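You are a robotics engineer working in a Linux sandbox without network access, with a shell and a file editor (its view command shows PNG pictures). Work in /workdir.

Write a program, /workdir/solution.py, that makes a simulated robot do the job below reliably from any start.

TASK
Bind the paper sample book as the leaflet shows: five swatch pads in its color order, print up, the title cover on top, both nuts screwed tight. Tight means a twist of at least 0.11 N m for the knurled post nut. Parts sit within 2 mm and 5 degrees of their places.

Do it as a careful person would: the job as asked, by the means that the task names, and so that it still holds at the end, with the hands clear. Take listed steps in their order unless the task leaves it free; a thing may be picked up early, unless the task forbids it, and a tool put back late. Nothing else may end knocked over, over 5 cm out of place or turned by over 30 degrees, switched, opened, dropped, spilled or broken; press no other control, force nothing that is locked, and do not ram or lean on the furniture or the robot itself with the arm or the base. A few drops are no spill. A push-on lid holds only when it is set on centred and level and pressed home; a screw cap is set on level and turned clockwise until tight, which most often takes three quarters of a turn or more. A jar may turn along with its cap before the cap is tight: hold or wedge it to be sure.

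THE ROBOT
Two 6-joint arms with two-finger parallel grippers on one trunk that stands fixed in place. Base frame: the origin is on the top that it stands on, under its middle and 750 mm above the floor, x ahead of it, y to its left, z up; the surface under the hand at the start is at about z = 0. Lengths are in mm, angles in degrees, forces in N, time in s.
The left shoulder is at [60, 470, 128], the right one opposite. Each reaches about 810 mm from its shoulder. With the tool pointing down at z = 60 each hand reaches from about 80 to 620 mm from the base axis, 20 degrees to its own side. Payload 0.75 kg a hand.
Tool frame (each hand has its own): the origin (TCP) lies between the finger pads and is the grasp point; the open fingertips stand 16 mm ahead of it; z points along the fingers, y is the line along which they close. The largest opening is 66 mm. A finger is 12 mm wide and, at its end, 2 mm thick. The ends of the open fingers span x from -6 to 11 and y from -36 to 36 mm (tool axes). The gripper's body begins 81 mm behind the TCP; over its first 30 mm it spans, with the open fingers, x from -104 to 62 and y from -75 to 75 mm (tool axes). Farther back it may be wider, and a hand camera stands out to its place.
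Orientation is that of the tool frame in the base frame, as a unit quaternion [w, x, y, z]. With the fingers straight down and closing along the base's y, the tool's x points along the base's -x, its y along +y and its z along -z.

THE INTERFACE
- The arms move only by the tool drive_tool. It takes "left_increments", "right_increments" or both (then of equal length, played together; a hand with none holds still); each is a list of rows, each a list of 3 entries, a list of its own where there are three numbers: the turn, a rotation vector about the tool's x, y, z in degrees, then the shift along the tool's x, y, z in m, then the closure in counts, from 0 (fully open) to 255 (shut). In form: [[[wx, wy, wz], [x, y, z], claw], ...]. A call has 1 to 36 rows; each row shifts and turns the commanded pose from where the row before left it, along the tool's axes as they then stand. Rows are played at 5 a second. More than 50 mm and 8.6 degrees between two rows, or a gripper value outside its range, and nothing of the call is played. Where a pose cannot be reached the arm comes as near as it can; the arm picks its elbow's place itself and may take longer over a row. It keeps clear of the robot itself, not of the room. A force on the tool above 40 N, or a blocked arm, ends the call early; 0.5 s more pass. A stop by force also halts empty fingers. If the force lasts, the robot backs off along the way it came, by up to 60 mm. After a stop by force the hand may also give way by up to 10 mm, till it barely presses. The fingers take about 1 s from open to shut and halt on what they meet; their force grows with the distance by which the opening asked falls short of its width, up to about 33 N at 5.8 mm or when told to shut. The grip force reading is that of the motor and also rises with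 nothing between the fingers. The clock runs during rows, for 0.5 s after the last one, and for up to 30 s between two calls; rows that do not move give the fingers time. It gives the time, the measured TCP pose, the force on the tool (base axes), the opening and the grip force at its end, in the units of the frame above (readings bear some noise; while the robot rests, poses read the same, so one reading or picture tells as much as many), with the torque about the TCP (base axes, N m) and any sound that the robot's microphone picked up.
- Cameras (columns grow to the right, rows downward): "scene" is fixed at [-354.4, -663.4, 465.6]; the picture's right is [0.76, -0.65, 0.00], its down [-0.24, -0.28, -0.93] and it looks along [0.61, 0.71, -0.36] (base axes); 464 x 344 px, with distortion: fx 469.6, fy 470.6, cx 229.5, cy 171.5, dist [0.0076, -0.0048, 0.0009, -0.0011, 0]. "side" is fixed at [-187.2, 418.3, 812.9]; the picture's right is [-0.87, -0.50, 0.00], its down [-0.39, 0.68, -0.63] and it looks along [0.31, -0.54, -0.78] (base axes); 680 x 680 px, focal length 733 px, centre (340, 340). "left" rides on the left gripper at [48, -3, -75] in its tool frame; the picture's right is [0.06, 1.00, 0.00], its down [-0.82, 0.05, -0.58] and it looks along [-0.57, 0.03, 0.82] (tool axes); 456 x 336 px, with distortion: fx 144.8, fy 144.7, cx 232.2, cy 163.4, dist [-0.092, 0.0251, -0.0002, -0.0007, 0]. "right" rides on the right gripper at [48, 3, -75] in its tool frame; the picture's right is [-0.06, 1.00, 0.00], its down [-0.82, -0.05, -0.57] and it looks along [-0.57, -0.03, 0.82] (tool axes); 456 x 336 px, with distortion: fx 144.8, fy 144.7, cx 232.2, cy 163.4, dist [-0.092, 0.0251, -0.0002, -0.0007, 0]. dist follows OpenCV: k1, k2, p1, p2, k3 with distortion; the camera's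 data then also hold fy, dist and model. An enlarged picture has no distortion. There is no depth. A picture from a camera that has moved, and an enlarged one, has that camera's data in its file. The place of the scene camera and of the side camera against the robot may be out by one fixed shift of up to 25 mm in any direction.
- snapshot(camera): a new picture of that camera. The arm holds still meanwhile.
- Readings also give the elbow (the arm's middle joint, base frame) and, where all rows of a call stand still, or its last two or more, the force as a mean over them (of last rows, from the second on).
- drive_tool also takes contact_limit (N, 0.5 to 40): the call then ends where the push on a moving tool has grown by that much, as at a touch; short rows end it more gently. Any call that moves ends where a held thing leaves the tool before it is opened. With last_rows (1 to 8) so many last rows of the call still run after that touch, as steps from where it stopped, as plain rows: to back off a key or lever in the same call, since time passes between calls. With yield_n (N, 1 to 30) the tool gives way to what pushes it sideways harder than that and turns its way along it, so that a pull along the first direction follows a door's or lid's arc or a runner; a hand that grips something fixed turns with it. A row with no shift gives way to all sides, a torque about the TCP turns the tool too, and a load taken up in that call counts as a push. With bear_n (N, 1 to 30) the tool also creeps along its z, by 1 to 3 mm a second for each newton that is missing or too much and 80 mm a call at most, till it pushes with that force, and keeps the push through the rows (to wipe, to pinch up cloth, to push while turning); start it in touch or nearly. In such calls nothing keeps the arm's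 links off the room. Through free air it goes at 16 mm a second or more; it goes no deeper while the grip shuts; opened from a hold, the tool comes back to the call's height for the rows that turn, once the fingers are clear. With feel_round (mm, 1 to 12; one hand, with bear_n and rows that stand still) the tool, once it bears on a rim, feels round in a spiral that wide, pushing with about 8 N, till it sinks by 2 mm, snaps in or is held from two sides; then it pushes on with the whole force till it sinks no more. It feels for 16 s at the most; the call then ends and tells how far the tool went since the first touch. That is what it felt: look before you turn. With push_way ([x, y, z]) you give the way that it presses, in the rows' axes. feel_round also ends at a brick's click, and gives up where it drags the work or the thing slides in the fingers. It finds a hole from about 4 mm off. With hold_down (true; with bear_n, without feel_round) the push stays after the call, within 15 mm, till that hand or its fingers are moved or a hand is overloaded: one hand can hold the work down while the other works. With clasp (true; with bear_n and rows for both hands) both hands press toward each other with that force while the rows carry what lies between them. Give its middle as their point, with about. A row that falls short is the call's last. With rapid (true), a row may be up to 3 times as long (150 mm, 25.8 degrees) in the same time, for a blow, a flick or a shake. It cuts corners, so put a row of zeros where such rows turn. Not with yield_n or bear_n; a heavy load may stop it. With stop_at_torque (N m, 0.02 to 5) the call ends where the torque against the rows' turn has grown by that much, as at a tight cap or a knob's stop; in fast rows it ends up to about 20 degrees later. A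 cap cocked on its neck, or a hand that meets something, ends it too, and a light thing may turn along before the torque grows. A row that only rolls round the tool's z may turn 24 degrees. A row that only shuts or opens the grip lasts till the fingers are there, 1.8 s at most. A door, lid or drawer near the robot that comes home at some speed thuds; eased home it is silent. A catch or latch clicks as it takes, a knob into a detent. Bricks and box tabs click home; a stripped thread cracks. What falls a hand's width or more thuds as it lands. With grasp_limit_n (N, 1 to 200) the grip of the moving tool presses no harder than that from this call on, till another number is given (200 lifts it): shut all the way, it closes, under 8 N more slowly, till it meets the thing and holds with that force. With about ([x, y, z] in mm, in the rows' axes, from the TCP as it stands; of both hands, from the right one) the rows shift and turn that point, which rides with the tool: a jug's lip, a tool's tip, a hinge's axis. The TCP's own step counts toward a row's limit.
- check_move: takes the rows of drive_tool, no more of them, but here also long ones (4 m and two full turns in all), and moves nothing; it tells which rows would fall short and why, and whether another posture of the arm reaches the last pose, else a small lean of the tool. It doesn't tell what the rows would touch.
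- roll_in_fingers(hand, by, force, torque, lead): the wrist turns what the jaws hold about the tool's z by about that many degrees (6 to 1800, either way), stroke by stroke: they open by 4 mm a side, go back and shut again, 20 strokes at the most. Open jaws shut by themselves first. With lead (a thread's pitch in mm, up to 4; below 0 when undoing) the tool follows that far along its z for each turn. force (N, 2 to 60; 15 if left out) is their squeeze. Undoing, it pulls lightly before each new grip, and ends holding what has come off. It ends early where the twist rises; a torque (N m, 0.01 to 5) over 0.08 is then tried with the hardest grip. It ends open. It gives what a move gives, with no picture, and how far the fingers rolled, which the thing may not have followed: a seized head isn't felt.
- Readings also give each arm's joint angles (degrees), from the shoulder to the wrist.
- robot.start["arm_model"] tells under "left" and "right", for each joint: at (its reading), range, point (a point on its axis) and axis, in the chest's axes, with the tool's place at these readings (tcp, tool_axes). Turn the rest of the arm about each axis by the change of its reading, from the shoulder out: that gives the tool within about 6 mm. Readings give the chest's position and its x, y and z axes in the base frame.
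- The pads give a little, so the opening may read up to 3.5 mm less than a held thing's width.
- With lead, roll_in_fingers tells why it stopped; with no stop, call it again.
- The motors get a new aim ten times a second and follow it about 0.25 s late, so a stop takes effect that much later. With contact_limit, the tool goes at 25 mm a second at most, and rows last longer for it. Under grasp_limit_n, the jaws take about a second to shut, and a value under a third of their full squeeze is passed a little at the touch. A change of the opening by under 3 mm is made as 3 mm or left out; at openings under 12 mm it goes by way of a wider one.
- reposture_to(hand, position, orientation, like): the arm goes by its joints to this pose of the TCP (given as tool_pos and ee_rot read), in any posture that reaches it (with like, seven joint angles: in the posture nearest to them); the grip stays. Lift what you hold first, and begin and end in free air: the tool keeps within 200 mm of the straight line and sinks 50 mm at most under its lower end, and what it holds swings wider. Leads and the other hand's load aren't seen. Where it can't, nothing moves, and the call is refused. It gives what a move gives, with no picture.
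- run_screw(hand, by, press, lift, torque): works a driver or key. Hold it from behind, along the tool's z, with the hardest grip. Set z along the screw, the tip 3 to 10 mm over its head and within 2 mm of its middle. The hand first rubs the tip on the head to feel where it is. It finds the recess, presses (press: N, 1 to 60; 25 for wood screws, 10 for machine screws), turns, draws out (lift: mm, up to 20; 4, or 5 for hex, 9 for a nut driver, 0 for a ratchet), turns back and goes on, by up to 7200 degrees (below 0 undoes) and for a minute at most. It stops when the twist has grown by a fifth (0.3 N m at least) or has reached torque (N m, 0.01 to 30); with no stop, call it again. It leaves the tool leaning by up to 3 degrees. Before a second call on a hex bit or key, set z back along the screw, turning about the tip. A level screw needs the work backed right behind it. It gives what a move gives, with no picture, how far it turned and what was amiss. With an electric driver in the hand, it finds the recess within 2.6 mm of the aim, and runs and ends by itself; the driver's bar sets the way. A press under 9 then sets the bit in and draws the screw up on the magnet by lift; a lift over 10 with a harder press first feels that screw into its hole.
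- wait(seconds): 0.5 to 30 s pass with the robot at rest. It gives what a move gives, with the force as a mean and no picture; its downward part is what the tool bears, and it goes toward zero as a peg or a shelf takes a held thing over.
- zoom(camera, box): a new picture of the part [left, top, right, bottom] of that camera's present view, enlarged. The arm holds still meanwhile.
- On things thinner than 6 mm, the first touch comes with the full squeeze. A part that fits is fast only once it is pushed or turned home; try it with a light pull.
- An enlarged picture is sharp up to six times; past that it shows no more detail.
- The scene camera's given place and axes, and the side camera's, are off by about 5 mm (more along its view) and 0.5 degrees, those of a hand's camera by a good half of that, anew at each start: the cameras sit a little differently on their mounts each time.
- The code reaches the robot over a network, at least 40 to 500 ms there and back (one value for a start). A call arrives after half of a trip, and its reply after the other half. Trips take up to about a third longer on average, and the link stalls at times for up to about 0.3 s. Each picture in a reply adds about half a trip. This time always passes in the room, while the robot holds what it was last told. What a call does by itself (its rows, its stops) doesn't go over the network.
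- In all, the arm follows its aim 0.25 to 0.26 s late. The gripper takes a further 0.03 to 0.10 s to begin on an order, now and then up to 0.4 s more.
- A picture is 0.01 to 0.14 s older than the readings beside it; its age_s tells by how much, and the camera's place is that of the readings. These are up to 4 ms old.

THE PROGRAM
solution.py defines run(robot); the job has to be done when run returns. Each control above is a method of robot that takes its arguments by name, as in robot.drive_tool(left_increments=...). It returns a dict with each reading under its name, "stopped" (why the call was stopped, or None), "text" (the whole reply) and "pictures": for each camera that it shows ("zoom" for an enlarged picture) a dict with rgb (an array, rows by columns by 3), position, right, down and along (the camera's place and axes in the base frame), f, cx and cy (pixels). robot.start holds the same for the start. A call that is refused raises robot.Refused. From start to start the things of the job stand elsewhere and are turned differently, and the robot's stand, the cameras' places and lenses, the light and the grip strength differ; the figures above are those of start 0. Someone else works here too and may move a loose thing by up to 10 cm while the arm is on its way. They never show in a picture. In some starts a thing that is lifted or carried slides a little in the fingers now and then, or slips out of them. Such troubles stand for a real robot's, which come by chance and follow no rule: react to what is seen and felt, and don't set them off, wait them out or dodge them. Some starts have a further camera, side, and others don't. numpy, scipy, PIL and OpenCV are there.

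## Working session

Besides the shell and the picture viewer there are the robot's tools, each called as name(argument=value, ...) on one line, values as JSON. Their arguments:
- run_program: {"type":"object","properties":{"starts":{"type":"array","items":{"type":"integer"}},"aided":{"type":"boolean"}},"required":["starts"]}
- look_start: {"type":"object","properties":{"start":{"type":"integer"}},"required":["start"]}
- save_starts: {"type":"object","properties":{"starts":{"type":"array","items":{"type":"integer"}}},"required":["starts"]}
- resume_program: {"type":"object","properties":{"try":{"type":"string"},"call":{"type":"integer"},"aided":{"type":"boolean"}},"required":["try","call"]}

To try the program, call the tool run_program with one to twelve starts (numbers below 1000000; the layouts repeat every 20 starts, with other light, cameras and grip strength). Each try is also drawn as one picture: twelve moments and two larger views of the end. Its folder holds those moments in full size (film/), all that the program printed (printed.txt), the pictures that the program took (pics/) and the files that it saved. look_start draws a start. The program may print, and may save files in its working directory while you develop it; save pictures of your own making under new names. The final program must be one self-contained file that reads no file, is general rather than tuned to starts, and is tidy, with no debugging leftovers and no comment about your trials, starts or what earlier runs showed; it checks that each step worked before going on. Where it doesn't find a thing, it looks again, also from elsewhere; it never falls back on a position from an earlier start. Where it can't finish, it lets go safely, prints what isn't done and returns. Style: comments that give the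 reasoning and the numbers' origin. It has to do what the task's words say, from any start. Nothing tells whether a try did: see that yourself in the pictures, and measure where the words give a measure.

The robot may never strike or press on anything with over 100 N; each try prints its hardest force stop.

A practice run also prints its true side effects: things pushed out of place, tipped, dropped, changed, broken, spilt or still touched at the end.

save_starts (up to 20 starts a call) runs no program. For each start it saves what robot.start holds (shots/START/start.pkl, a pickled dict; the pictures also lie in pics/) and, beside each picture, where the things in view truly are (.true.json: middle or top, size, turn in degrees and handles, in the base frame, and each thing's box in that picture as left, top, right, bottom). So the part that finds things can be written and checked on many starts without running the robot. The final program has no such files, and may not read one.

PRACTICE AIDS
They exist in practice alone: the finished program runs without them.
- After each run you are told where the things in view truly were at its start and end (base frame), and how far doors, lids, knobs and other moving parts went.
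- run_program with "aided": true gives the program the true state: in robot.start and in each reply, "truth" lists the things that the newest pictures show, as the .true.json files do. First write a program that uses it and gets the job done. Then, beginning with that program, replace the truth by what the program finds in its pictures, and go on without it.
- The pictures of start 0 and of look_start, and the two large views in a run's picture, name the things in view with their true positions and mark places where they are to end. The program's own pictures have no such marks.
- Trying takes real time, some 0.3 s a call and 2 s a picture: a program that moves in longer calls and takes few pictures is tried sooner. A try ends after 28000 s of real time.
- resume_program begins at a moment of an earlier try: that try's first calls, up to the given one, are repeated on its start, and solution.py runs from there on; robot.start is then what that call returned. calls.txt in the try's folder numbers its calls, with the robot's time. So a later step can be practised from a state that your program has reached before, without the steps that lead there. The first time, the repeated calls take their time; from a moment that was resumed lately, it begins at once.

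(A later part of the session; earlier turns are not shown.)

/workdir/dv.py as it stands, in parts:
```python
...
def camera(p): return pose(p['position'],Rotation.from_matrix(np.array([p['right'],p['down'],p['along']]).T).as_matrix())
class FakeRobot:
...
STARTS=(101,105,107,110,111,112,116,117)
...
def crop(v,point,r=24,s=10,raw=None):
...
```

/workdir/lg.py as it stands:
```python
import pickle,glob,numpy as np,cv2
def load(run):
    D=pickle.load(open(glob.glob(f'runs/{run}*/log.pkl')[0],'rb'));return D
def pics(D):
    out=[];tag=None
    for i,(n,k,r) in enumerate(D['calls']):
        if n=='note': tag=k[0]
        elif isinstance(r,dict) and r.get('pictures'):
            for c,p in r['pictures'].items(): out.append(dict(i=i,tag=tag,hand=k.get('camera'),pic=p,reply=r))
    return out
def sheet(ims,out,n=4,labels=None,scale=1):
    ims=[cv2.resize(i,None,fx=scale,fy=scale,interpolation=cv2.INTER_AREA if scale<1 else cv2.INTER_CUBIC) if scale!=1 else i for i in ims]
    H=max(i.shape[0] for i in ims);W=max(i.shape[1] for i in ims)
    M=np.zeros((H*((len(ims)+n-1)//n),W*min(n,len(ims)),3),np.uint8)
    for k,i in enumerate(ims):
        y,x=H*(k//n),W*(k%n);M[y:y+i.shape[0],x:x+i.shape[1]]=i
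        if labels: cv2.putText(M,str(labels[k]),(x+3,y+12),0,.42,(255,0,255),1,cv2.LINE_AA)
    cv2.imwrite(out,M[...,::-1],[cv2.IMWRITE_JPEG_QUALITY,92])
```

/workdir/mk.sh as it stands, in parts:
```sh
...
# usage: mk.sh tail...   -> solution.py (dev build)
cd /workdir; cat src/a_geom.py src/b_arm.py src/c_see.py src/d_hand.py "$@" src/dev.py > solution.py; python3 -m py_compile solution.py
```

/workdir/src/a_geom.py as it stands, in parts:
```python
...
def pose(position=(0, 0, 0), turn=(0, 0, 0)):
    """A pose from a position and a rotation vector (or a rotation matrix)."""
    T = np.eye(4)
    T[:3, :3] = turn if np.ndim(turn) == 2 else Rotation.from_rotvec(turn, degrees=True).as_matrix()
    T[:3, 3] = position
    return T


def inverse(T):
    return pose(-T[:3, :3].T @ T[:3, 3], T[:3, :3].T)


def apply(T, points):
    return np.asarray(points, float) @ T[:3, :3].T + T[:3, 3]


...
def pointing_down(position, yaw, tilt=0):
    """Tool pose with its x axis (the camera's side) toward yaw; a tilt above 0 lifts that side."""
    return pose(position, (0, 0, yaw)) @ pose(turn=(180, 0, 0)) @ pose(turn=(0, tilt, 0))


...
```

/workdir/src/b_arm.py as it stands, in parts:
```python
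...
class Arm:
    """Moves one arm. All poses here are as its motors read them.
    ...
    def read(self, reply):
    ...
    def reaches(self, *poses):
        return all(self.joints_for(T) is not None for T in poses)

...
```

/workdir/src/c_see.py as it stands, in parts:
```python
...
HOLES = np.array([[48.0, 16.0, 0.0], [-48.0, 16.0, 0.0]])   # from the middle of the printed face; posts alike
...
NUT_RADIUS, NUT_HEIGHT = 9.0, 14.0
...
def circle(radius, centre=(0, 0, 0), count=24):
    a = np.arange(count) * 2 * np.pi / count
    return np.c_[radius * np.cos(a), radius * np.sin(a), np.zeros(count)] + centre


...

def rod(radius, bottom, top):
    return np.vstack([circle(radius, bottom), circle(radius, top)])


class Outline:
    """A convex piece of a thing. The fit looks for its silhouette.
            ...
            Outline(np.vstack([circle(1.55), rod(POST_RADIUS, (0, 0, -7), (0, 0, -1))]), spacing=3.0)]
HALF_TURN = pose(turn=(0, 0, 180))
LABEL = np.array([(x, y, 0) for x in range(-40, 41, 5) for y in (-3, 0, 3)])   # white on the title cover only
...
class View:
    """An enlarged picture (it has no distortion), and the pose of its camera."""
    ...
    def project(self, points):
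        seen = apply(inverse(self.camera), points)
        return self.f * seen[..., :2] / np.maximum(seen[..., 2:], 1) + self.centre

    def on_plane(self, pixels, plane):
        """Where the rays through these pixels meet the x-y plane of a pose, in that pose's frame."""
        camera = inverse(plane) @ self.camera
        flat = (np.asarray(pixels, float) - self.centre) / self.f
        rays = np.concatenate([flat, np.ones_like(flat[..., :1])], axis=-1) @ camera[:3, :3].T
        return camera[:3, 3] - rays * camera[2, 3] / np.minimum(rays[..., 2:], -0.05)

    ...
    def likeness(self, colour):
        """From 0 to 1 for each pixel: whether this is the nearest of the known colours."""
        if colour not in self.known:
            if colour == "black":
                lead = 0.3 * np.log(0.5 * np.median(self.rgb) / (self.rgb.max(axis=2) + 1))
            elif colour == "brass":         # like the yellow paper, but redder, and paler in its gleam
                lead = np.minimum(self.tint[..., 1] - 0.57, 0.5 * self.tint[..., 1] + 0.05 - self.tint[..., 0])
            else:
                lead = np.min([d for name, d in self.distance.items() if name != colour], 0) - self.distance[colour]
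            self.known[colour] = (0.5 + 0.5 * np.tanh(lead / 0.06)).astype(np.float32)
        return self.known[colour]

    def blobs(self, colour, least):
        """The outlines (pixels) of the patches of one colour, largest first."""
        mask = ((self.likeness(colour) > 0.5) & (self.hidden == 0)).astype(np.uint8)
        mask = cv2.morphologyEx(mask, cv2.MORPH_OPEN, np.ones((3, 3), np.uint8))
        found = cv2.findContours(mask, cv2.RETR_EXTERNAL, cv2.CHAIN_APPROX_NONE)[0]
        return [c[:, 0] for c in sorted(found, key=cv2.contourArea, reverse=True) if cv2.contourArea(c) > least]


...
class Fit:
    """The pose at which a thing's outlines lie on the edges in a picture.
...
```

```bash
cd /workdir && cat t1.py; python3 t1.py 016_start111 "84<=i<=112 and t!='post'"; sed -n '/^  87/,/^ 115/p' runs/016_start111/trace.txt | cut -c1-130
```

```text
from dv import *
import sys
D=load(sys.argv[1])
P=pics(D)
if len(sys.argv)>2: P=[p for p in P if eval(sys.argv[2],dict(i=p['i'],t=p['tag'],h=p['hand']))]
sheet([p['pic']['rgb'] for p in P],'v/t1.jpg',4 if len(P)<=16 else 6,[p['hand'][0]+' '+str(p['tag'])+' %d'%p['i'] for p in P],1 if len(P)<=16 else .66)
  87     held 0.95 [ 0.4  -0.03 -0.11 -0.27  0.27 -0.  ] 49.0
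  87   sunk [6.83 5.16] [-0.48  0.06 -6.06  0.23  0.99 -0.04]
  91     held 0.96 [ 2.2  -0.44 -5.73 -9.12  3.15 -0.26] 48.6
  91   down [ 1.93 -0.26 40.62  9.59  0.41 -0.02] [-4.  10.5 35.8]
  96   seat 0.95 [ 1.73 -0.47 43.36  1.74 -0.43 44.23] [  1.17 -11.26  -0.08]
 101   pressed [ 1.67 -4.32 -0.03 -0.34  0.02  0.3 ] [ 0.4  0.7 18.7]
 109   seat 0.94 [ 0.82 -0.5   3.8   0.83 -0.7   2.51] [-0.72 -0.95  0.12]
 113   book 0.73 [0.21 0.73 0.99 0.   0.   0.25] [2.81 1.72]
 113 green 154.3
 119   part [ -1.73 -10.55   0.15  -0.     0.     0.28] True
 137     hover 16 1.16 -1.31
 139   grip [ 1.39  0.14  0.16  0.14  0.12 -0.25] 22.3 49.0
 144     held 1.0 [ 0.04  1.6   0.59 -0.65 -0.29  0.06] 49.0
 149     hover 3 0.6 -0.74
 152     held 1.0 [-0.01  0.06  0.08  0.39  0.09 -0.  ] 49.0
 155   through 0.27 [0.08 0.1  0.  ]
 156     hover 0 0.3 -0.86
 160     held 0.99 [-0.02 -0.01 -0.03 -0.08  0.03  0.01] 49.0
 160   sunk [7.98 6.59] [-1.21 -0.39 -7.18 -0.38  0.83  0.05]
 164     held 0.92 [ 0.01 -0.02 -0.01 -0.18  0.15 -0.04] 49.0
 164   down [ 0.76  0.48  1.23 -0.16  0.82  0.09] [-1.3  4.5  6.8]
 169   seat 0.95 [0.66 0.47 0.39 0.67 0.53 1.01] [ 0.39 -0.38 -0.03]
 173   book 0.95 [-0.82  0.09 -0.59  0.    0.    0.03] [3.1  1.41]
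 173 yellow 12.4
 187   book 0.95 [-0.5  -1.19 -1.19  0.    0.   -0.06] [ 1.35 -1.85]
 193   part [ 6.5  -4.44  0.19 -0.   -0.    1.7 ] True
 198     hover 3 0.43 -1.05
 200   grip [ 1.51  1.34  0.41  0.4  -0.14  0.07] 22.0 49.0
 205     held 0.97 [-0.37 -1.99  0.52  0.22 -0.23 -0.09] 49.0
 209     hover 2 0.93 -1.03
 212     held 0.97 [-0.   -0.03 -0.04 -0.07  0.04  0.01] 49.0
 215   through 0.08 [0. 0. 0.]
 229     hover 13 0.65 -0.67
 233     held 0.99 [ 0.01  0.06  0.07  0.5   0.01 -0.  ] 49.0
 233   sunk [7.21 7.45] [ 0.36 -0.72 -7.24 -0.34 -0.14 -0.08]
 237     held 0.93 [ 0.17  0.31 -2.55  4.35  0.83  0.34] 49.2
 237   down [ 0.06 -1.12  4.79  4.24 -0.51 -0.14] [0.7 3.7 2.6]
 242   seat 0.99 [ 0.19 -0.14  0.73  0.2   0.29 -0.42] [-0.63 -0.66 -0.25]
 246   book 0.99 [-0.27 -0.5  -0.24  0.    0.    0.1 ] [ 1.99 -2.28]
 246 orange 346.1
 252   part [ 1.97 -2.92 -0.44 -0.   -0.    1.88] True
 257     hover 3 0.46 -0.96
 259   grip [-1.29 -0.19 -0.55 -0.52  0.76  0.26] 22.0 49.0
 264     held 0.97 [ 0.78 -1.78  0.25  0.59 -0.21 -0.29] 49.0
 268     hover 2 0.14 0.16
 271     held 0.96 [-0.09  0.01  0.02  0.15  0.05  0.01] 49.0
 274   through 0.16 [0.21 0.09 0.  ]
 275     hover 0 0.18 0.42
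 279     held 0.99 [ 0.15  0.07 -0.07  0.49 -1.21 -0.03] 49.0
 279   sunk [8.5  7.64] [ 0.83 -0.49 -8.22  0.52  0.51  0.04]
 283     held 0.92 [ 0.05 -0.03 -0.12 -0.37  0.45  0.01] 49.0
 283   down [-1.69  0.63  1.02 -0.24 -0.33  0.21] [-1.2  2.1  5.4]
 288   seat 0.99 [-1.87  0.03 -0.24 -1.87 -0.2  -0.19] [ 0.05 -0.23  0.14]
 292   book 0.99 [ 0.63 -0.03 -0.05  0.    0.    0.04] [ 2.13 -2.2 ]
 292 red 251.5
 303   book 0.99 [ 0.49  0.78 -0.32  0.    0.    0.11] [2.92 1.83]
 309   part [ -0.94 -10.11  -0.16  -0.     0.     0.22] True
 313     hover 2 1.0 -0.81
 315   grip [ 0.48  0.71 -2.04  0.16  0.29 -0.01] 22.8 49.0
 320     held 0.97 [ 1.09 -0.19  0.34 -0.12 -0.1   0.04] 49.0
 324     hover 2 0.44 -1.38
 327     held 0.99 [-0.01 -0.03  0.01 -0.26 -0.01  0.  ] 49.0
 330   through 0.32 [ 0.08  0.1  -0.  ]
 342     hover 11 0.25 0.42
 346     held 0.97 [-0.   -0.03 -0.07 -0.19 -0.02 -0.04] 49.0
 346   sunk [8.23 7.46] [ 0.77 -0.14 -7.93  0.3   0.46  0.17]
 350     held 0.83 [-0.04  0.02  0.06  0.1  -0.04  0.02] 49.0
 350   down [ 1.79  0.    2.47 -0.14 -0.24  0.08] [  2.6 -11.3   0.6]
 355   seat 1.0 [ 1.68 -0.05  0.08  1.68  0.26  0.12] [ 0.02  0.11 -0.18]
 359   book 1.0 [-0.44 -0.24 -0.24  0.    0.    0.04] [2.83 1.77]
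 359 title 412.9
 370   book 1.0 [-0.34 -0.88  0.63  0.    0.   -0.07] [ 2.16 -2.19]
 376   part [ 3.62 -4.18 -0.71 -0.   -0.    1.91] True
 381     hover 3 0.23 0.5
 383   grip [-0.71  0.69 -2.49  0.25  0.2   0.05] 22.3 53.0
 389     held 0.91 [-0.11  0.31  0.38 -0.   -0.   -0.02] 53.0
 392     hover 1 0.78 -0.16
 395     held 0.95 [-0.11 -0.05 -0.01 -0.21  0.06  0.02] 53.0
 398   through 0.35 [0.1  0.08 0.  ]
 403     hover 4 0.45 -0.04
 407     held 0.92 [ 0.01  0.03 -0.01  0.26 -0.03 -0.01] 53.0
 407   sunk [7.35 8.5 ] [ 0.74 -0.12 -7.83 -0.33 -0.69 -0.16]
 411     held 0.91 [ 0.07  0.   -0.01 -0.04 -0.02  0.01] 53.0
 411   down [-1.8   0.94  1.53 -0.01  0.13  0.04] [4.1 9.  1. ]
 416   seat 0.9 [-1.94  0.9   1.55 -1.94  0.76  2.08] [ 0.66 -4.11  0.07]
 421   pressed [-0.42  0.23  2.11  0.91 -0.11 -0.23] [-1.  -1.4 22.3]
 429   seat 0.93 [-2.03  0.82  1.6  -2.03  0.86  1.95] [ 0.54 -3.93 -0.03]
 433   book 0.93 [ 0.49 -0.58 -1.92  0.    0.    0.06] [ 5.25 -0.58]
```

View /workdir/v/t1.jpg

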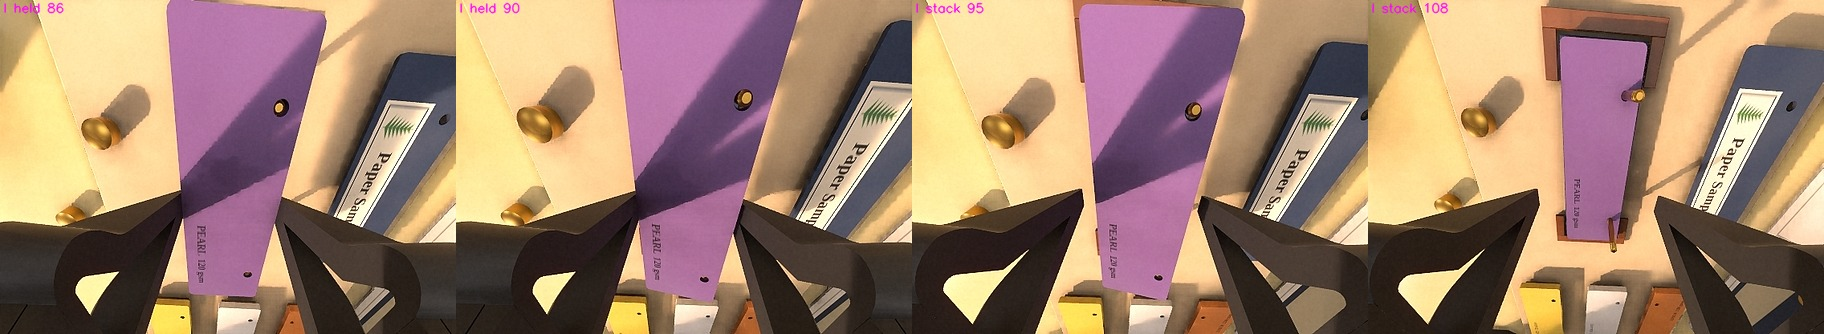

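```bash
cd /workdir && python3 - <<'E'
from lg import *
ims=[];lab=[]
for s in (101,105,107,110,111,112,116,117):
    D=load('008_start%d'%s)
    for p in pics(D):
        if p['tag']=='nut': ims.append(p['pic']['rgb']);lab.append('%d %d'%(s,p['i']))
print(len(ims),ims[0].shape)
sheet(ims[:16],'v/t1.jpg',4,lab,.8)
E
cat t8.py | head -40; python3 - <<'E'
import json,glob
for f in sorted(glob.glob('/workdir/shots/6/pics/*true.json'))[:1]:
    d=json.load(open(f)); 
    for t in (d if isinstance(d,list) else d['things'] if 'things' in d else d.values()):
        if 'nut' in str(t): print(t)
E
```

```text
16 (334, 456, 3)
from t3 import *
import time
parts={c:Part(c,c,PAD) for c in PAD_COLOURS};parts['title']=Part('title','navy',COVER)
for s in STARTS[:8]:
    D=load('008_start%d'%s);TR=truth(s)
    for h in('left','right'):
        M,M2,R=calibrate(D,h)
        for p in pics(D):
            if p['hand']!=h or p['tag'] not in ['stack','nuts','red','white']: continue
            tool=camera(p['pic'])@inverse(M);v=View(p['pic'],tool@M2)
            for o in fingers(62): v.hide(apply(tool,o.corners+[2,0,2]))
            t0=time.time();out=[]
            B=find_back_cover(v)
            def err(T,n):
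                t=TR[n];d=difference(T,pose((*t['centre'][:2],T[2,3]),(0,0,t['yaw'])));return '%.0f/%.0f'%(np.linalg.norm(d[:2]),abs(d[5]))
            if B is not None: out.append('back '+err(B,'back cover'))
            for n,part in parts.items():
                T,sure=find_part(v,part,20+part.thickness)
                if T is not None: out.append(n+('' if sure else '?')+' '+err(T,'title cover' if n=='title' else n+' swatch pad'))
            print(s,h[0],p['tag'],'|',', '.join(out),'| %.1fs'%(time.time()-t0))
{'name': 'knurled post nut', 'centre': [109.0, -140.0, 9.0], 'size': [18.0, 18.0, 14.0], 'yaw': -102.0, 'tilt': 89, 'foot_top_z': [-2.0, 20.0]}
{'name': 'knurled post nut', 'centre': [103.0, -80.0, 7.0], 'size': [18.0, 18.0, 14.0], 'yaw': -18.0, 'tilt': 0, 'foot_top_z': [0.0, 14.0]}
```

View /workdir/v/t1.jpg

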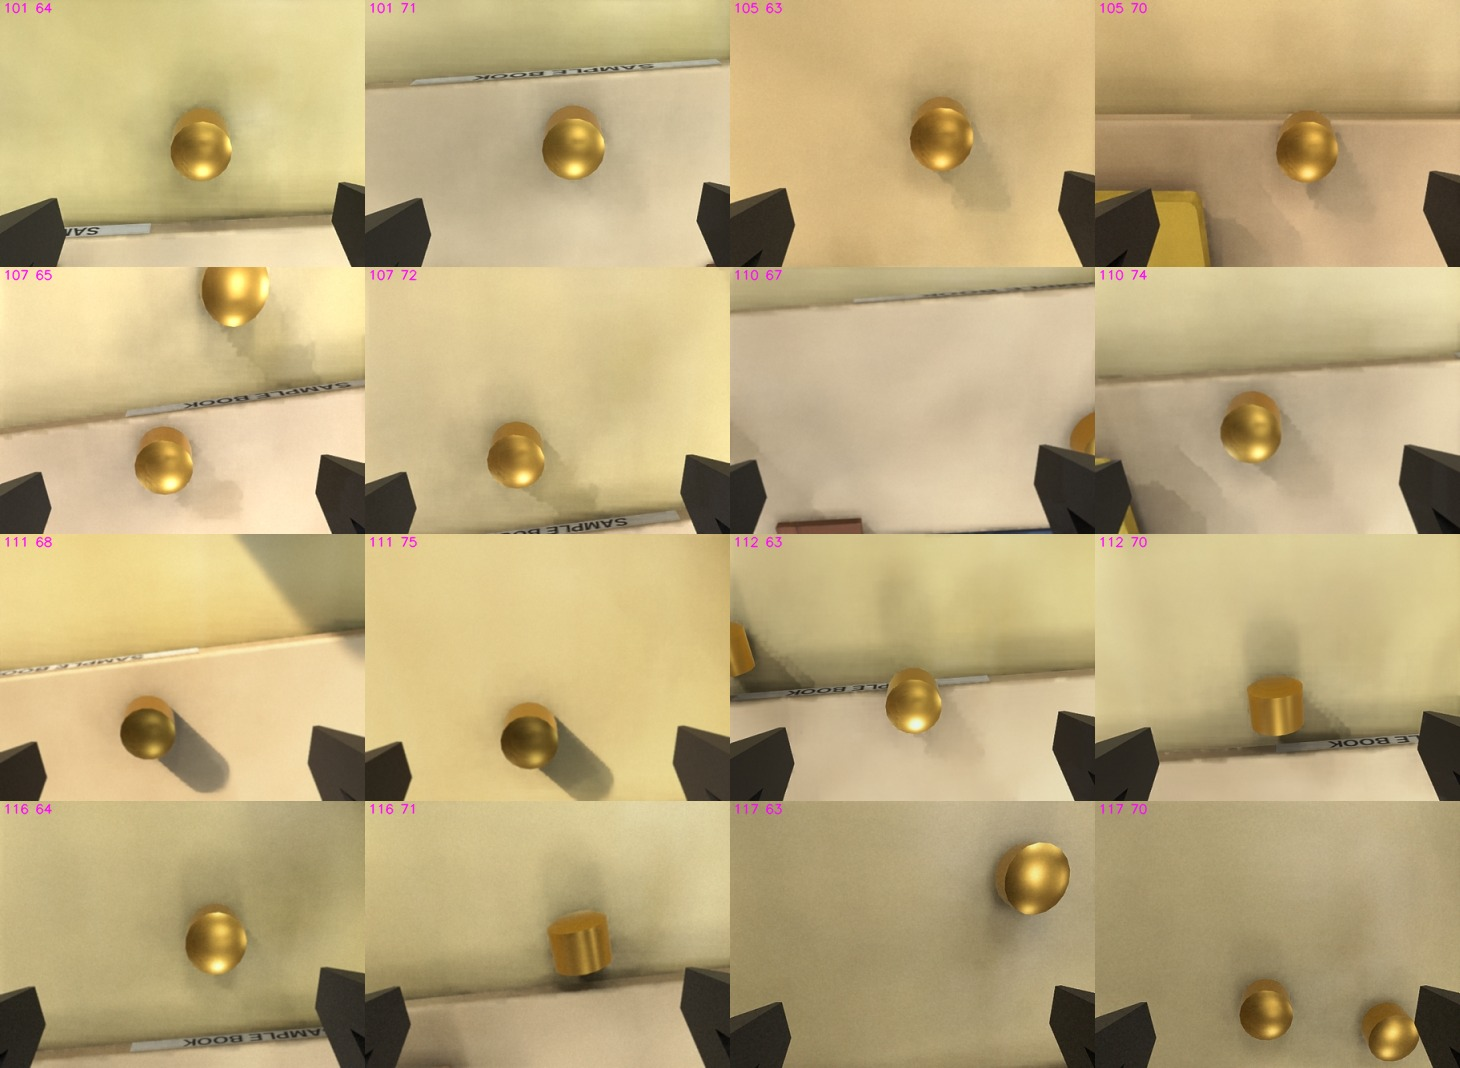

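```bash
cd /workdir && cat > t12.py <<'E'
from t3 import *
ims=[];lab=[]
for s in STARTS:
    D=load('008_start%d'%s);n=0
    for p in pics(D):
        if p['tag'] in('nuts','nut') and (p['tag']=='nuts' and p['hand']=='right' or p['tag']=='nut' and n==0):
            n+=p['tag']=='nut'
            v=View(p['pic'],camera(p['pic']));t=v.tint
            im=p['pic']['rgb'].copy();L=v.likeness('brass')
            ims+= [im,cv2.applyColorMap(np.clip((t[...,1]-.2)*255,0,255).astype(np.uint8),cv2.COLORMAP_JET)[...,::-1],(np.dstack([L]*3)*255).astype(np.uint8)];lab+=['%d'%s]*3
sheet(ims,'v/t1.jpg',6,lab,.55)
E
python3 t12.py
```

```text
(no output)
```

View /workdir/v/t1.jpg

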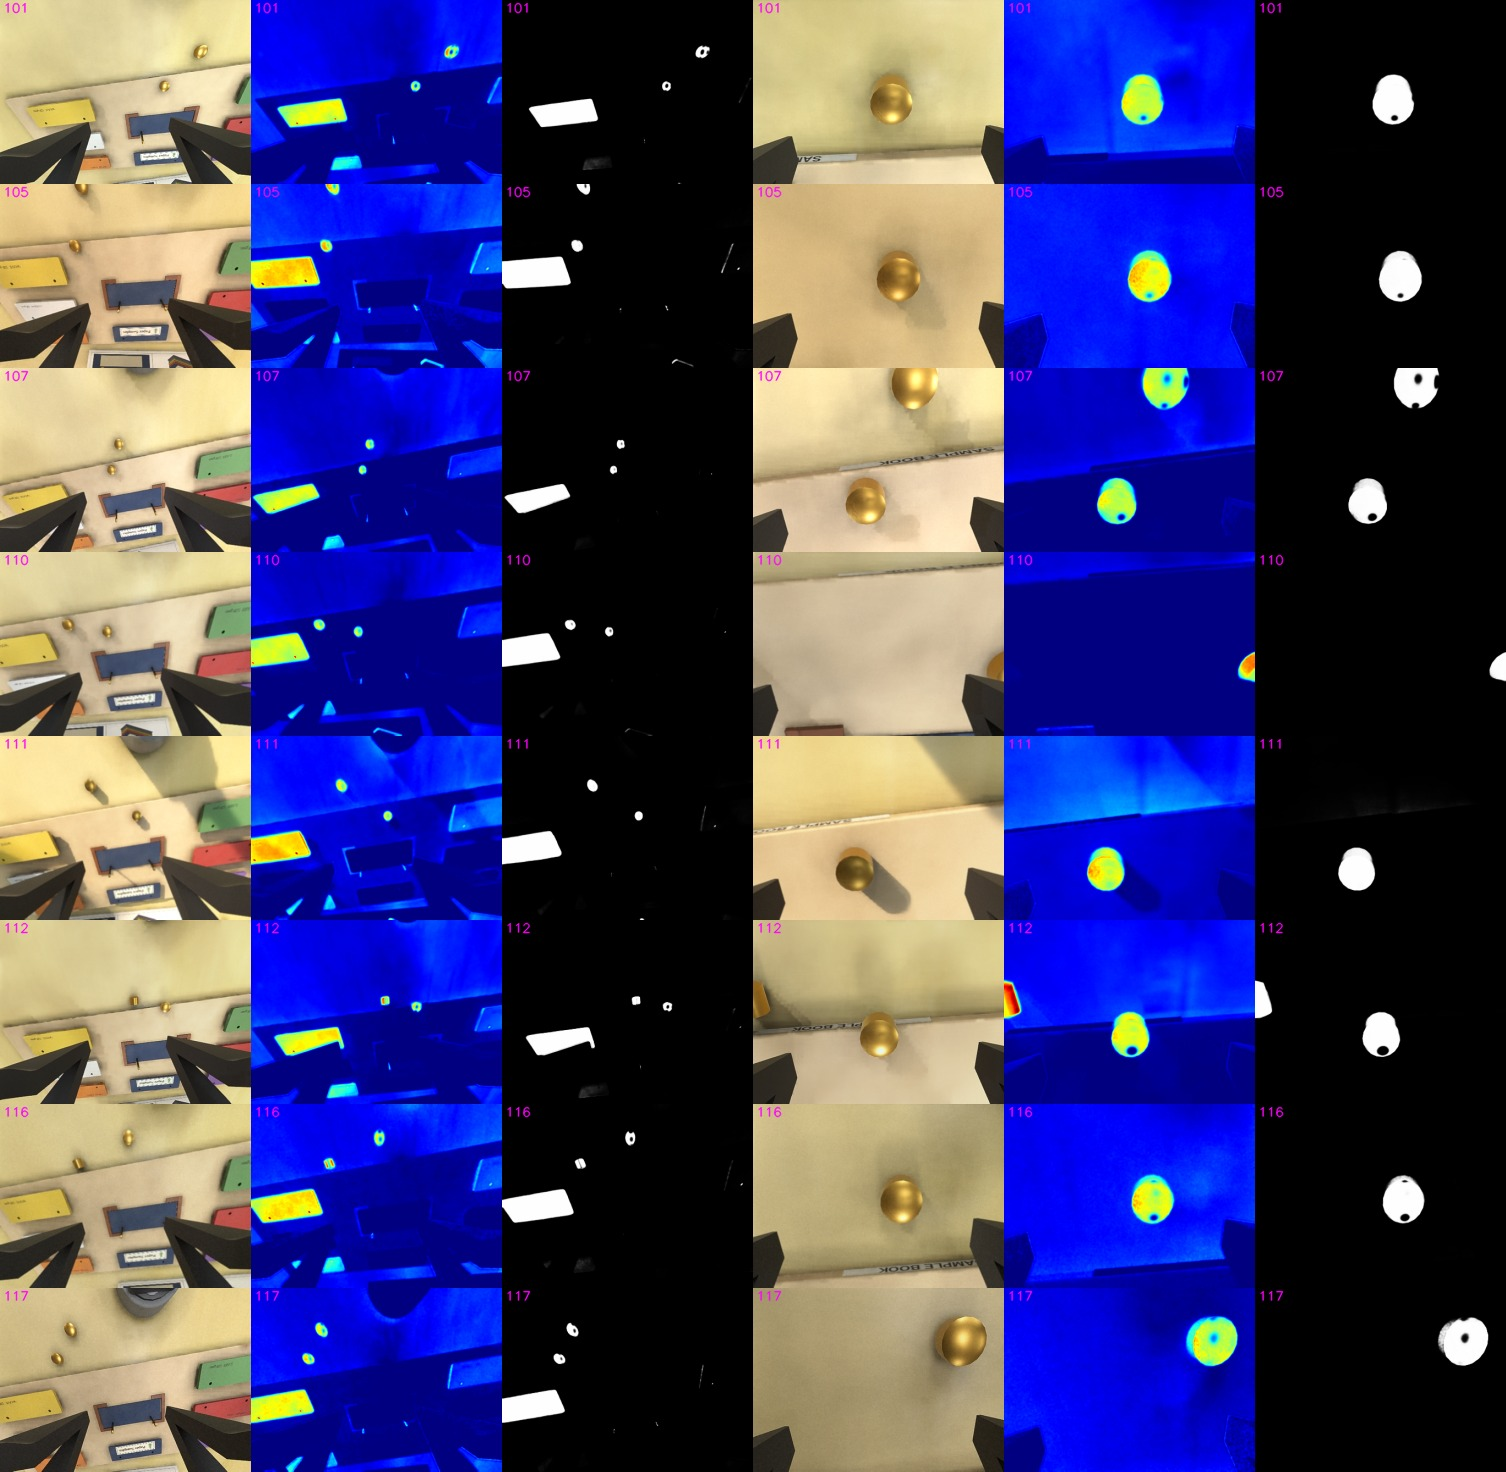

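```bash
cd /workdir && sed -n 1,14p t3.py && cat > t13.py <<'E'
from dv import *
import json
for s in range(20):
    st=pickle.load(open(f'shots/{s}/start.pkl','rb'));A={h:Arm(FakeRobot(st),h) for h in('left','right')}
    T={}
    for f in glob.glob(f'shots/{s}/pics/*true.json'):
        d=json.load(open(f))
        for t in (d if isinstance(d,list) else d['things']): T[t['name']+(str(t['centre']) if 'nut' in t['name'] else '')]=t
    b=T['back cover'];B=pose((*b['centre'][:2],0),(0,0,b['yaw']));out=[]
    def re(p,h): return ''.join(h[0] if A[h].reaches(pointing_down(p,y),pointing_down(p+np.array([0,0,60]),y)) else '-' for y in(3,183))
    for n,t in T.items():
        if 'nut' in n:
            c=np.array(t['centre']);out.append('%s%s obj %s %s %s'%(c.astype(int),'L' if t.get('tilt',0)>20 else ' ',apply(inverse(B),c)[:2].astype(int),re(c+[0,0,12],'left'),re(c+[0,0,12],'right')))
    posts=[re(apply(B,h)+[0,0,82],'left')+re(apply(B,h)+[0,0,82],'right') for h in HOLES]
    print(s,b['centre'][:2],'board',apply(inverse(B),T['sample book board']['centre'])[:2].round(),posts,' | '.join(out), st['left_tool_pos'],st['right_tool_pos'])
print(A['left'].limits.T,A['right'].limits.T)
E
python3 t13.py
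```

```text
from dv import *
import json
def truth(s):
    T={}
    for f in glob.glob(f'shots/{s%20}/pics/*.true.json'):
        for t in json.load(open(f))['things']: T.setdefault(t['name'],t)
    return T
def calibrate(D,h):
    M=mount_of(D['start'],h);R=[]
    for p in pics(D):
        if p['hand']==h and p['tag'] in('stack','green','yellow','red','white','purple','orange','cover'):
            f=Fit(View(p['pic'],M),fingers(66),np.eye(4),[3,3,3,.01,.01,.01],(16,10,6,3,2.5));R.append(np.r_[f.T[:3,3],f.share])
    R=np.array(R);return M,inverse(pose(np.median(R,0)[:3]))@M,R
if __name__=='__main__':
0 [225.0, -40.0] board [ 0. 25.] ['--rr', 'llrr'] [  69 -178    7]  obj [ 129 -163] -- rr | [ 112 -164    7]  obj [ 117 -119] -- rr [335.8, 113.7, 219.2] [365.0, -204.8, 220.4]
1 [275.0, 10.0] board [ 0. 25.] ['llrr', 'll--'] [138  66   7]  obj [ -63 -133] ll rr | [187   7  19]  obj [ -1 -88] ll rr [391.1, 290.3, 220.7] [289.5, -17.7, 218.7]
2 [275.0, 10.0] board [ 0. 25.] ['llrr', 'll--'] [146 -15   7]  obj [  18 -130] ll rr | [134 -68   7]  obj [  70 -144] ll rr [285.4, 210.2, 280.3] [347.7, -66.0, 219.2]
3 [225.0, 10.0] board [ 0. 25.] ['llrr', 'llrr'] [137  15  19]  obj [ -9 -87] ll rr | [ 99 -87   7]  obj [  90 -130] ll rr [314.7, 276.6, 278.4] [286.8, -42.0, 218.5]
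4 [275.0, 10.0] board [ 0. 25.] ['llrr', 'll--'] [ 159 -105    7]  obj [ 108 -121] ll rr | [186 -57  19]  obj [ 62 -92] ll rr [343.4, 239.1, 221.1] [346.5, -70.6, 219.6]
5 [225.0, -40.0] board [ 0. 25.] ['--rr', 'llrr'] [  58 -139    7]  obj [  90 -171] -- rr | [ 133 -164   19]  obj [119 -98] -- rr [336.5, 112.4, 240.8] [316.8, -158.4, 221.4]
6 [225.0, -40.0] board [ 0. 25.] ['--rr', 'llrr'] [ 109 -140    9]L obj [  93 -121] -- rr | [103 -80   7]  obj [  33 -123] ll rr [342.3, 92.9, 251.1] [354.8, -221.3, 221.1]
7 [275.0, -40.0] board [ 0. 25.] ['--rr', 'llrr'] [185 -80  19]  obj [ 35 -91] ll rr | [140 -57   7]  obj [   9 -135] ll rr [337.5, 108.5, 245.5] [332.9, -120.3, 219.8]
8 [275.0, 10.0] board [ 0. 25.] ['llrr', 'll--'] [135 -31   7]  obj [  33 -141] ll rr | [110 -98   7]  obj [  99 -170] ll rr [338.6, 246.0, 275.9] [348.6, -64.6, 219.0]
9 [275.0, 10.0] board [ 0. 25.] ['llrr', 'll--'] [134 -82   7]  obj [  84 -145] ll rr | [174   1  19]  obj [   3 -101] ll rr [296.3, 195.3, 282.3] [335.5, -112.8, 219.8]
10 [225.0, -40.0] board [ 0. 25.] ['--rr', 'llrr'] [156 -83  19]  obj [ 39 -71] ll rr | [ 140 -153   19]  obj [108 -90] -- rr [319.7, 152.6, 220.8] [326.5, -137.2, 220.4]
11 [225.0, -40.0] board [ 0. 25.] ['--rr', 'llrr'] [139 -20  19]  obj [-24 -84] ll rr | [  85 -100    7]  obj [  52 -142] ll rr [369.5, 195.7, 220.9] [317.4, -158.1, 242.4]
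12 [275.0, 10.0] board [ 0. 25.] ['llrr', 'll--'] [171  22  19]  obj [ -17 -103] ll rr | [155 -41   9]L obj [  44 -122] ll rr [294.9, 197.6, 296.0] [347.4, -67.5, 219.2]
13 [275.0, -40.0] board [ 0. 25.] ['--rr', 'llrr'] [178 -42  19]  obj [ -3 -96] ll rr | [ 110 -163    7]  obj [ 114 -171] -- rr [329.4, 130.2, 220.7] [332.2, -122.6, 220.1]
14 [275.0, 10.0] board [ 0. 25.] ['llrr', 'll--'] [148 -96   7]  obj [  99 -132] ll rr | [ 189 -100   19]  obj [105 -91] -- rr [298.5, 191.2, 285.6] [338.7, -102.6, 219.9]
15 [225.0, -40.0] board [ 0. 25.] ['--rr', 'llrr'] [ 108 -162    7]  obj [ 115 -123] -- rr | [ 89 -40   7]  obj [  -7 -135] ll rr [334.8, 115.0, 219.9] [325.5, -139.2, 220.2]
16 [225.0, -40.0] board [ 0. 25.] ['--rr', 'llrr'] [ 86 -61   7]  obj [  13 -139] ll rr | [ 112 -157    9]L obj [ 110 -118] -- rr [333.0, 120.8, 241.5] [337.6, -107.1, 219.7]
17 [225.0, -40.0] board [ 0. 25.] ['--rr', 'llrr'] [  97 -175    7]  obj [ 128 -134] -- rr | [  57 -136    7]  obj [  87 -172] -- rr [343.2, 87.9, 219.5] [296.2, -195.9, 292.8]
18 [225.0, -40.0] board [ 0. 25.] ['--rr', 'llrr'] [ 148 -156   19]  obj [111 -82] -- rr | [ 85 -65   7]  obj [  17 -141] ll rr [337.2, 111.0, 245.1] [328.1, -133.2, 221.1]
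19 [275.0, -40.0] board [ 0. 25.] ['--rr', 'llrr'] [ 120 -132    7]  obj [  83 -159] -- rr | [170   6  19]  obj [ -51 -102] ll rr [333.5, 119.0, 220.6] [315.2, -163.2, 251.5]
[[-175. -104.    2. -175. -105. -175.]
 [ 175.   70.  178.  175.  126.  175.]] [[-175. -104.    2. -175. -105. -175.]
 [ 175.   70.  178.  175.  126.  175.]]
```

```bash
cd /workdir && python3 - <<'E'
s=open('src/c_see.py').read()
s=s.replace('''def rod(radius, bottom, top):
    return np.vstack([circle(radius, bottom), circle(radius, top)])''','''def rod(radius, bottom, top):
    return np.vstack([circle(radius, bottom, 48), circle(radius, top, 48)])''')
s=s.replace('''HALF_TURN = pose(turn''','''# A nut's frame: its middle, with z toward the closed end.
NUT = [Outline(rod(NUT_RADIUS, (0, 0, -NUT_HEIGHT / 2), (0, 0, NUT_HEIGHT / 2)), "brass", spacing=3.0)]
HALF_TURN = pose(turn''')
s=s.replace("self.tint[..., 1] - 0.57,","self.tint[..., 1] - 0.59,")
s+='''

def spot_nuts(view, height=13):
    """Where brass patches of a nut's size are, taken to be at that height (between table and board)."""
    found = []
    for blob in view.blobs("brass", 20):
        hull = cv2.moments(cv2.convexHull(blob))
        place = view.on_plane([hull["m10"] / hull["m00"], hull["m01"] / hull["m00"]], pose((0, 0, height)))
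        place[2] = height
        radius = np.sqrt(hull["m00"] / np.pi) * apply(inverse(view.camera), place)[2] / view.f
        if 0.7 < radius / NUT_RADIUS < 1.7:
            found.append(place)
    return found


def fit_nut(view, place):
    """The pose of the nut near a place, standing or lying, or None. Its ends aren't told apart here."""
    fits = []
    for spot in sorted(spot_nuts(view, place[2]), key=lambda spot: np.linalg.norm(spot - place))[:1]:
        for height in place[2] + np.array([-6, 6]):
            middle = np.r_[view.on_plane(view.project(spot), pose((0, 0, height)))[:2], height]
            fits.append(Fit(view, NUT, pose(middle), [5, 5, 10, 2, 2, 0.01]))
            for yaw in range(0, 180, 30):
                lying = pose(middle, (0, 0, yaw)) @ pose(turn=(0, 90, 0))
                fits.append(Fit(view, NUT, lying, [10, 5, 5, 20, 2, 0.01]))
    best = max(fits, key=lambda fit: fit.share, default=None)
    P('   nutfits', [round(f.share, 2) for f in fits])  #DEV
    return best.T if best and best.share > 0.7 else None
'''
open('src/c_see.py','w').write(s)
E
cat >> dv.py <<'E'
def P(*a): print(*[np.round(x,2) if isinstance(x,(np.ndarray,float,np.floating)) else x for x in a])
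E
cat > t12.py <<'E'
from t3 import *
ims=[];lab=[]
for s in STARTS:
    D=load('008_start%d'%s)
    for p in pics(D):
        if p['tag']=='nut':
            v=View(p['pic'],camera(p['pic']));S=spot_nuts(v)
            if not S: print(s,'none');continue
            c=min(S,key=lambda x:np.linalg.norm(v.project(x)-v.centre*0-np.array([228,167])));T=fit_nut(v,c)
            if T is None: continue
            P(s,p['i'],T[:3,3],T[:3,2])
            im,put=crop(v,T[:3,3],60,3);put(NUT,T);ims.append(im);lab.append(s)
        if p['tag']=='nuts': v=View(p['pic'],camera(p['pic']));P(s,p['hand'],np.round(spot_nuts(v)).tolist())
sheet(ims,'v/t1.jpg',5,lab,.8)
E
python3 t12.py
```

```text
101 right [[116.0, 77.0, 13.0], [168.0, 20.0, 13.0]]
   nutfits [0.9, 0.39, 0.4, 0.28, 0.31, 0.29, 0.35, 0.9, 0.4, 0.41, 0.31, 0.31, 0.31, 0.35]
101 64 [130.15  71.51   5.13] [ 0.01 -0.02  1.  ]
   nutfits [0.73, 0.32, 0.34, 0.34, 0.28, 0.33, 0.36, 0.73, 0.32, 0.37, 0.33, 0.25, 0.3, 0.37]
101 71 [179.34  13.16  16.74] [ 0.01 -0.02  1.  ]
105 right [[117.0, -150.0, 13.0], [49.0, -118.0, 13.0]]
   nutfits [0.84, 0.34, 0.4, 0.35, 0.27, 0.27, 0.37, 0.84, 0.35, 0.37, 0.31, 0.26, 0.28, 0.35]
105 63 [  48.49 -130.8     4.11] [-0.   -0.03  1.  ]
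   nutfits [0.84, 0.34, 0.34, 0.32, 0.29, 0.33, 0.3, 0.83, 0.4, 0.39, 0.36, 0.34, 0.29, 0.36]
105 70 [ 124.88 -155.18   15.05] [-0.01 -0.03  1.  ]
107 right [[145.0, -69.0, 13.0], [193.0, -90.0, 13.0]]
   nutfits [0.8, 0.36, 0.35, 0.26, 0.25, 0.3, 0.33, 0.81, 0.4, 0.36, 0.34, 0.28, 0.28, 0.39]
107 65 [191.12 -87.09  14.88] [-0.02  0.02  1.  ]
   nutfits [0.88, 0.46, 0.38, 0.34, 0.34, 0.3, 0.38, 0.87, 0.47, 0.34, 0.32, 0.4, 0.35, 0.35]
107 72 [147.13 -64.23   3.29] [-0.01  0.03  1.  ]
110 right [[131.0, -167.0, 13.0], [146.0, -94.0, 13.0]]
110 none
   nutfits [0.65, 0.42, 0.48, 0.3, 0.35, 0.4, 0.35, 0.65, 0.28, 0.33, 0.33, 0.25, 0.37, 0.35]
111 right [[100.0, -115.0, 13.0], [151.0, -34.0, 13.0]]
   nutfits [0.94, 0.35, 0.32, 0.42, 0.28, 0.32, 0.38, 0.94, 0.42, 0.36, 0.31, 0.3, 0.3, 0.4]
111 68 [149.97 -27.82  13.99] [-0.01  0.02  1.  ]
   nutfits [0.94, 0.45, 0.32, 0.29, 0.27, 0.28, 0.39, 0.94, 0.44, 0.36, 0.34, 0.33, 0.37, 0.43]
111 75 [  96.32 -106.68    3.41] [-0.02  0.02  1.  ]
112 right [[169.0, 23.0, 13.0], [154.0, -41.0, 13.0]]
   nutfits [0.91, 0.34, 0.37, 0.27, 0.3, 0.29, 0.36, 0.91, 0.32, 0.36, 0.32, 0.28, 0.35, 0.37]
112 63 [172.96  22.64   9.89] [-0.01  0.01  1.  ]
   nutfits [0.38, 0.99, 1.0, 0.36, 0.42, 0.46, 0.99, 0.33, 0.95, 0.98, 0.35, 0.45, 0.45, 0.95]
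112 70 [158.96 -41.13  -1.21] [ 1.    0.05 -0.  ]
116 right [[84.0, -50.0, 13.0], [113.0, -140.0, 13.0]]
   nutfits [0.73, 0.27, 0.28, 0.4, 0.26, 0.3, 0.33, 0.72, 0.31, 0.33, 0.37, 0.26, 0.26, 0.32]
116 64 [ 77.17 -51.32   1.1 ] [-0.03 -0.01  1.  ]
   nutfits [0.34, 0.89, 0.92, 0.3, 0.41, 0.4, 0.64, 0.29, 0.89, 0.9, 0.3, 0.37, 0.38, 0.17]
116 71 [ 105.93 -147.16    0.49] [0.98 0.21 0.02]
117 right [[89.0, -147.0, 13.0], [128.0, -185.0, 13.0]]
   nutfits [0.72, 0.28, 0.3, 0.25, 0.3, 0.3, 0.21, 0.7, 0.28, 0.28, 0.23, 0.31, 0.27, 0.2]
117 63 [  70.82 -143.22   -4.2 ] [-0.02  0.    1.  ]
   nutfits [0.83, 0.35, 0.51, 0.31, 0.3, 0.39, 0.4, 0.84, 0.4, 0.35, 0.33, 0.3, 0.39, 0.44]
117 70 [  77.4  -139.41   -2.96] [-0.03  0.02  1.  ]
```

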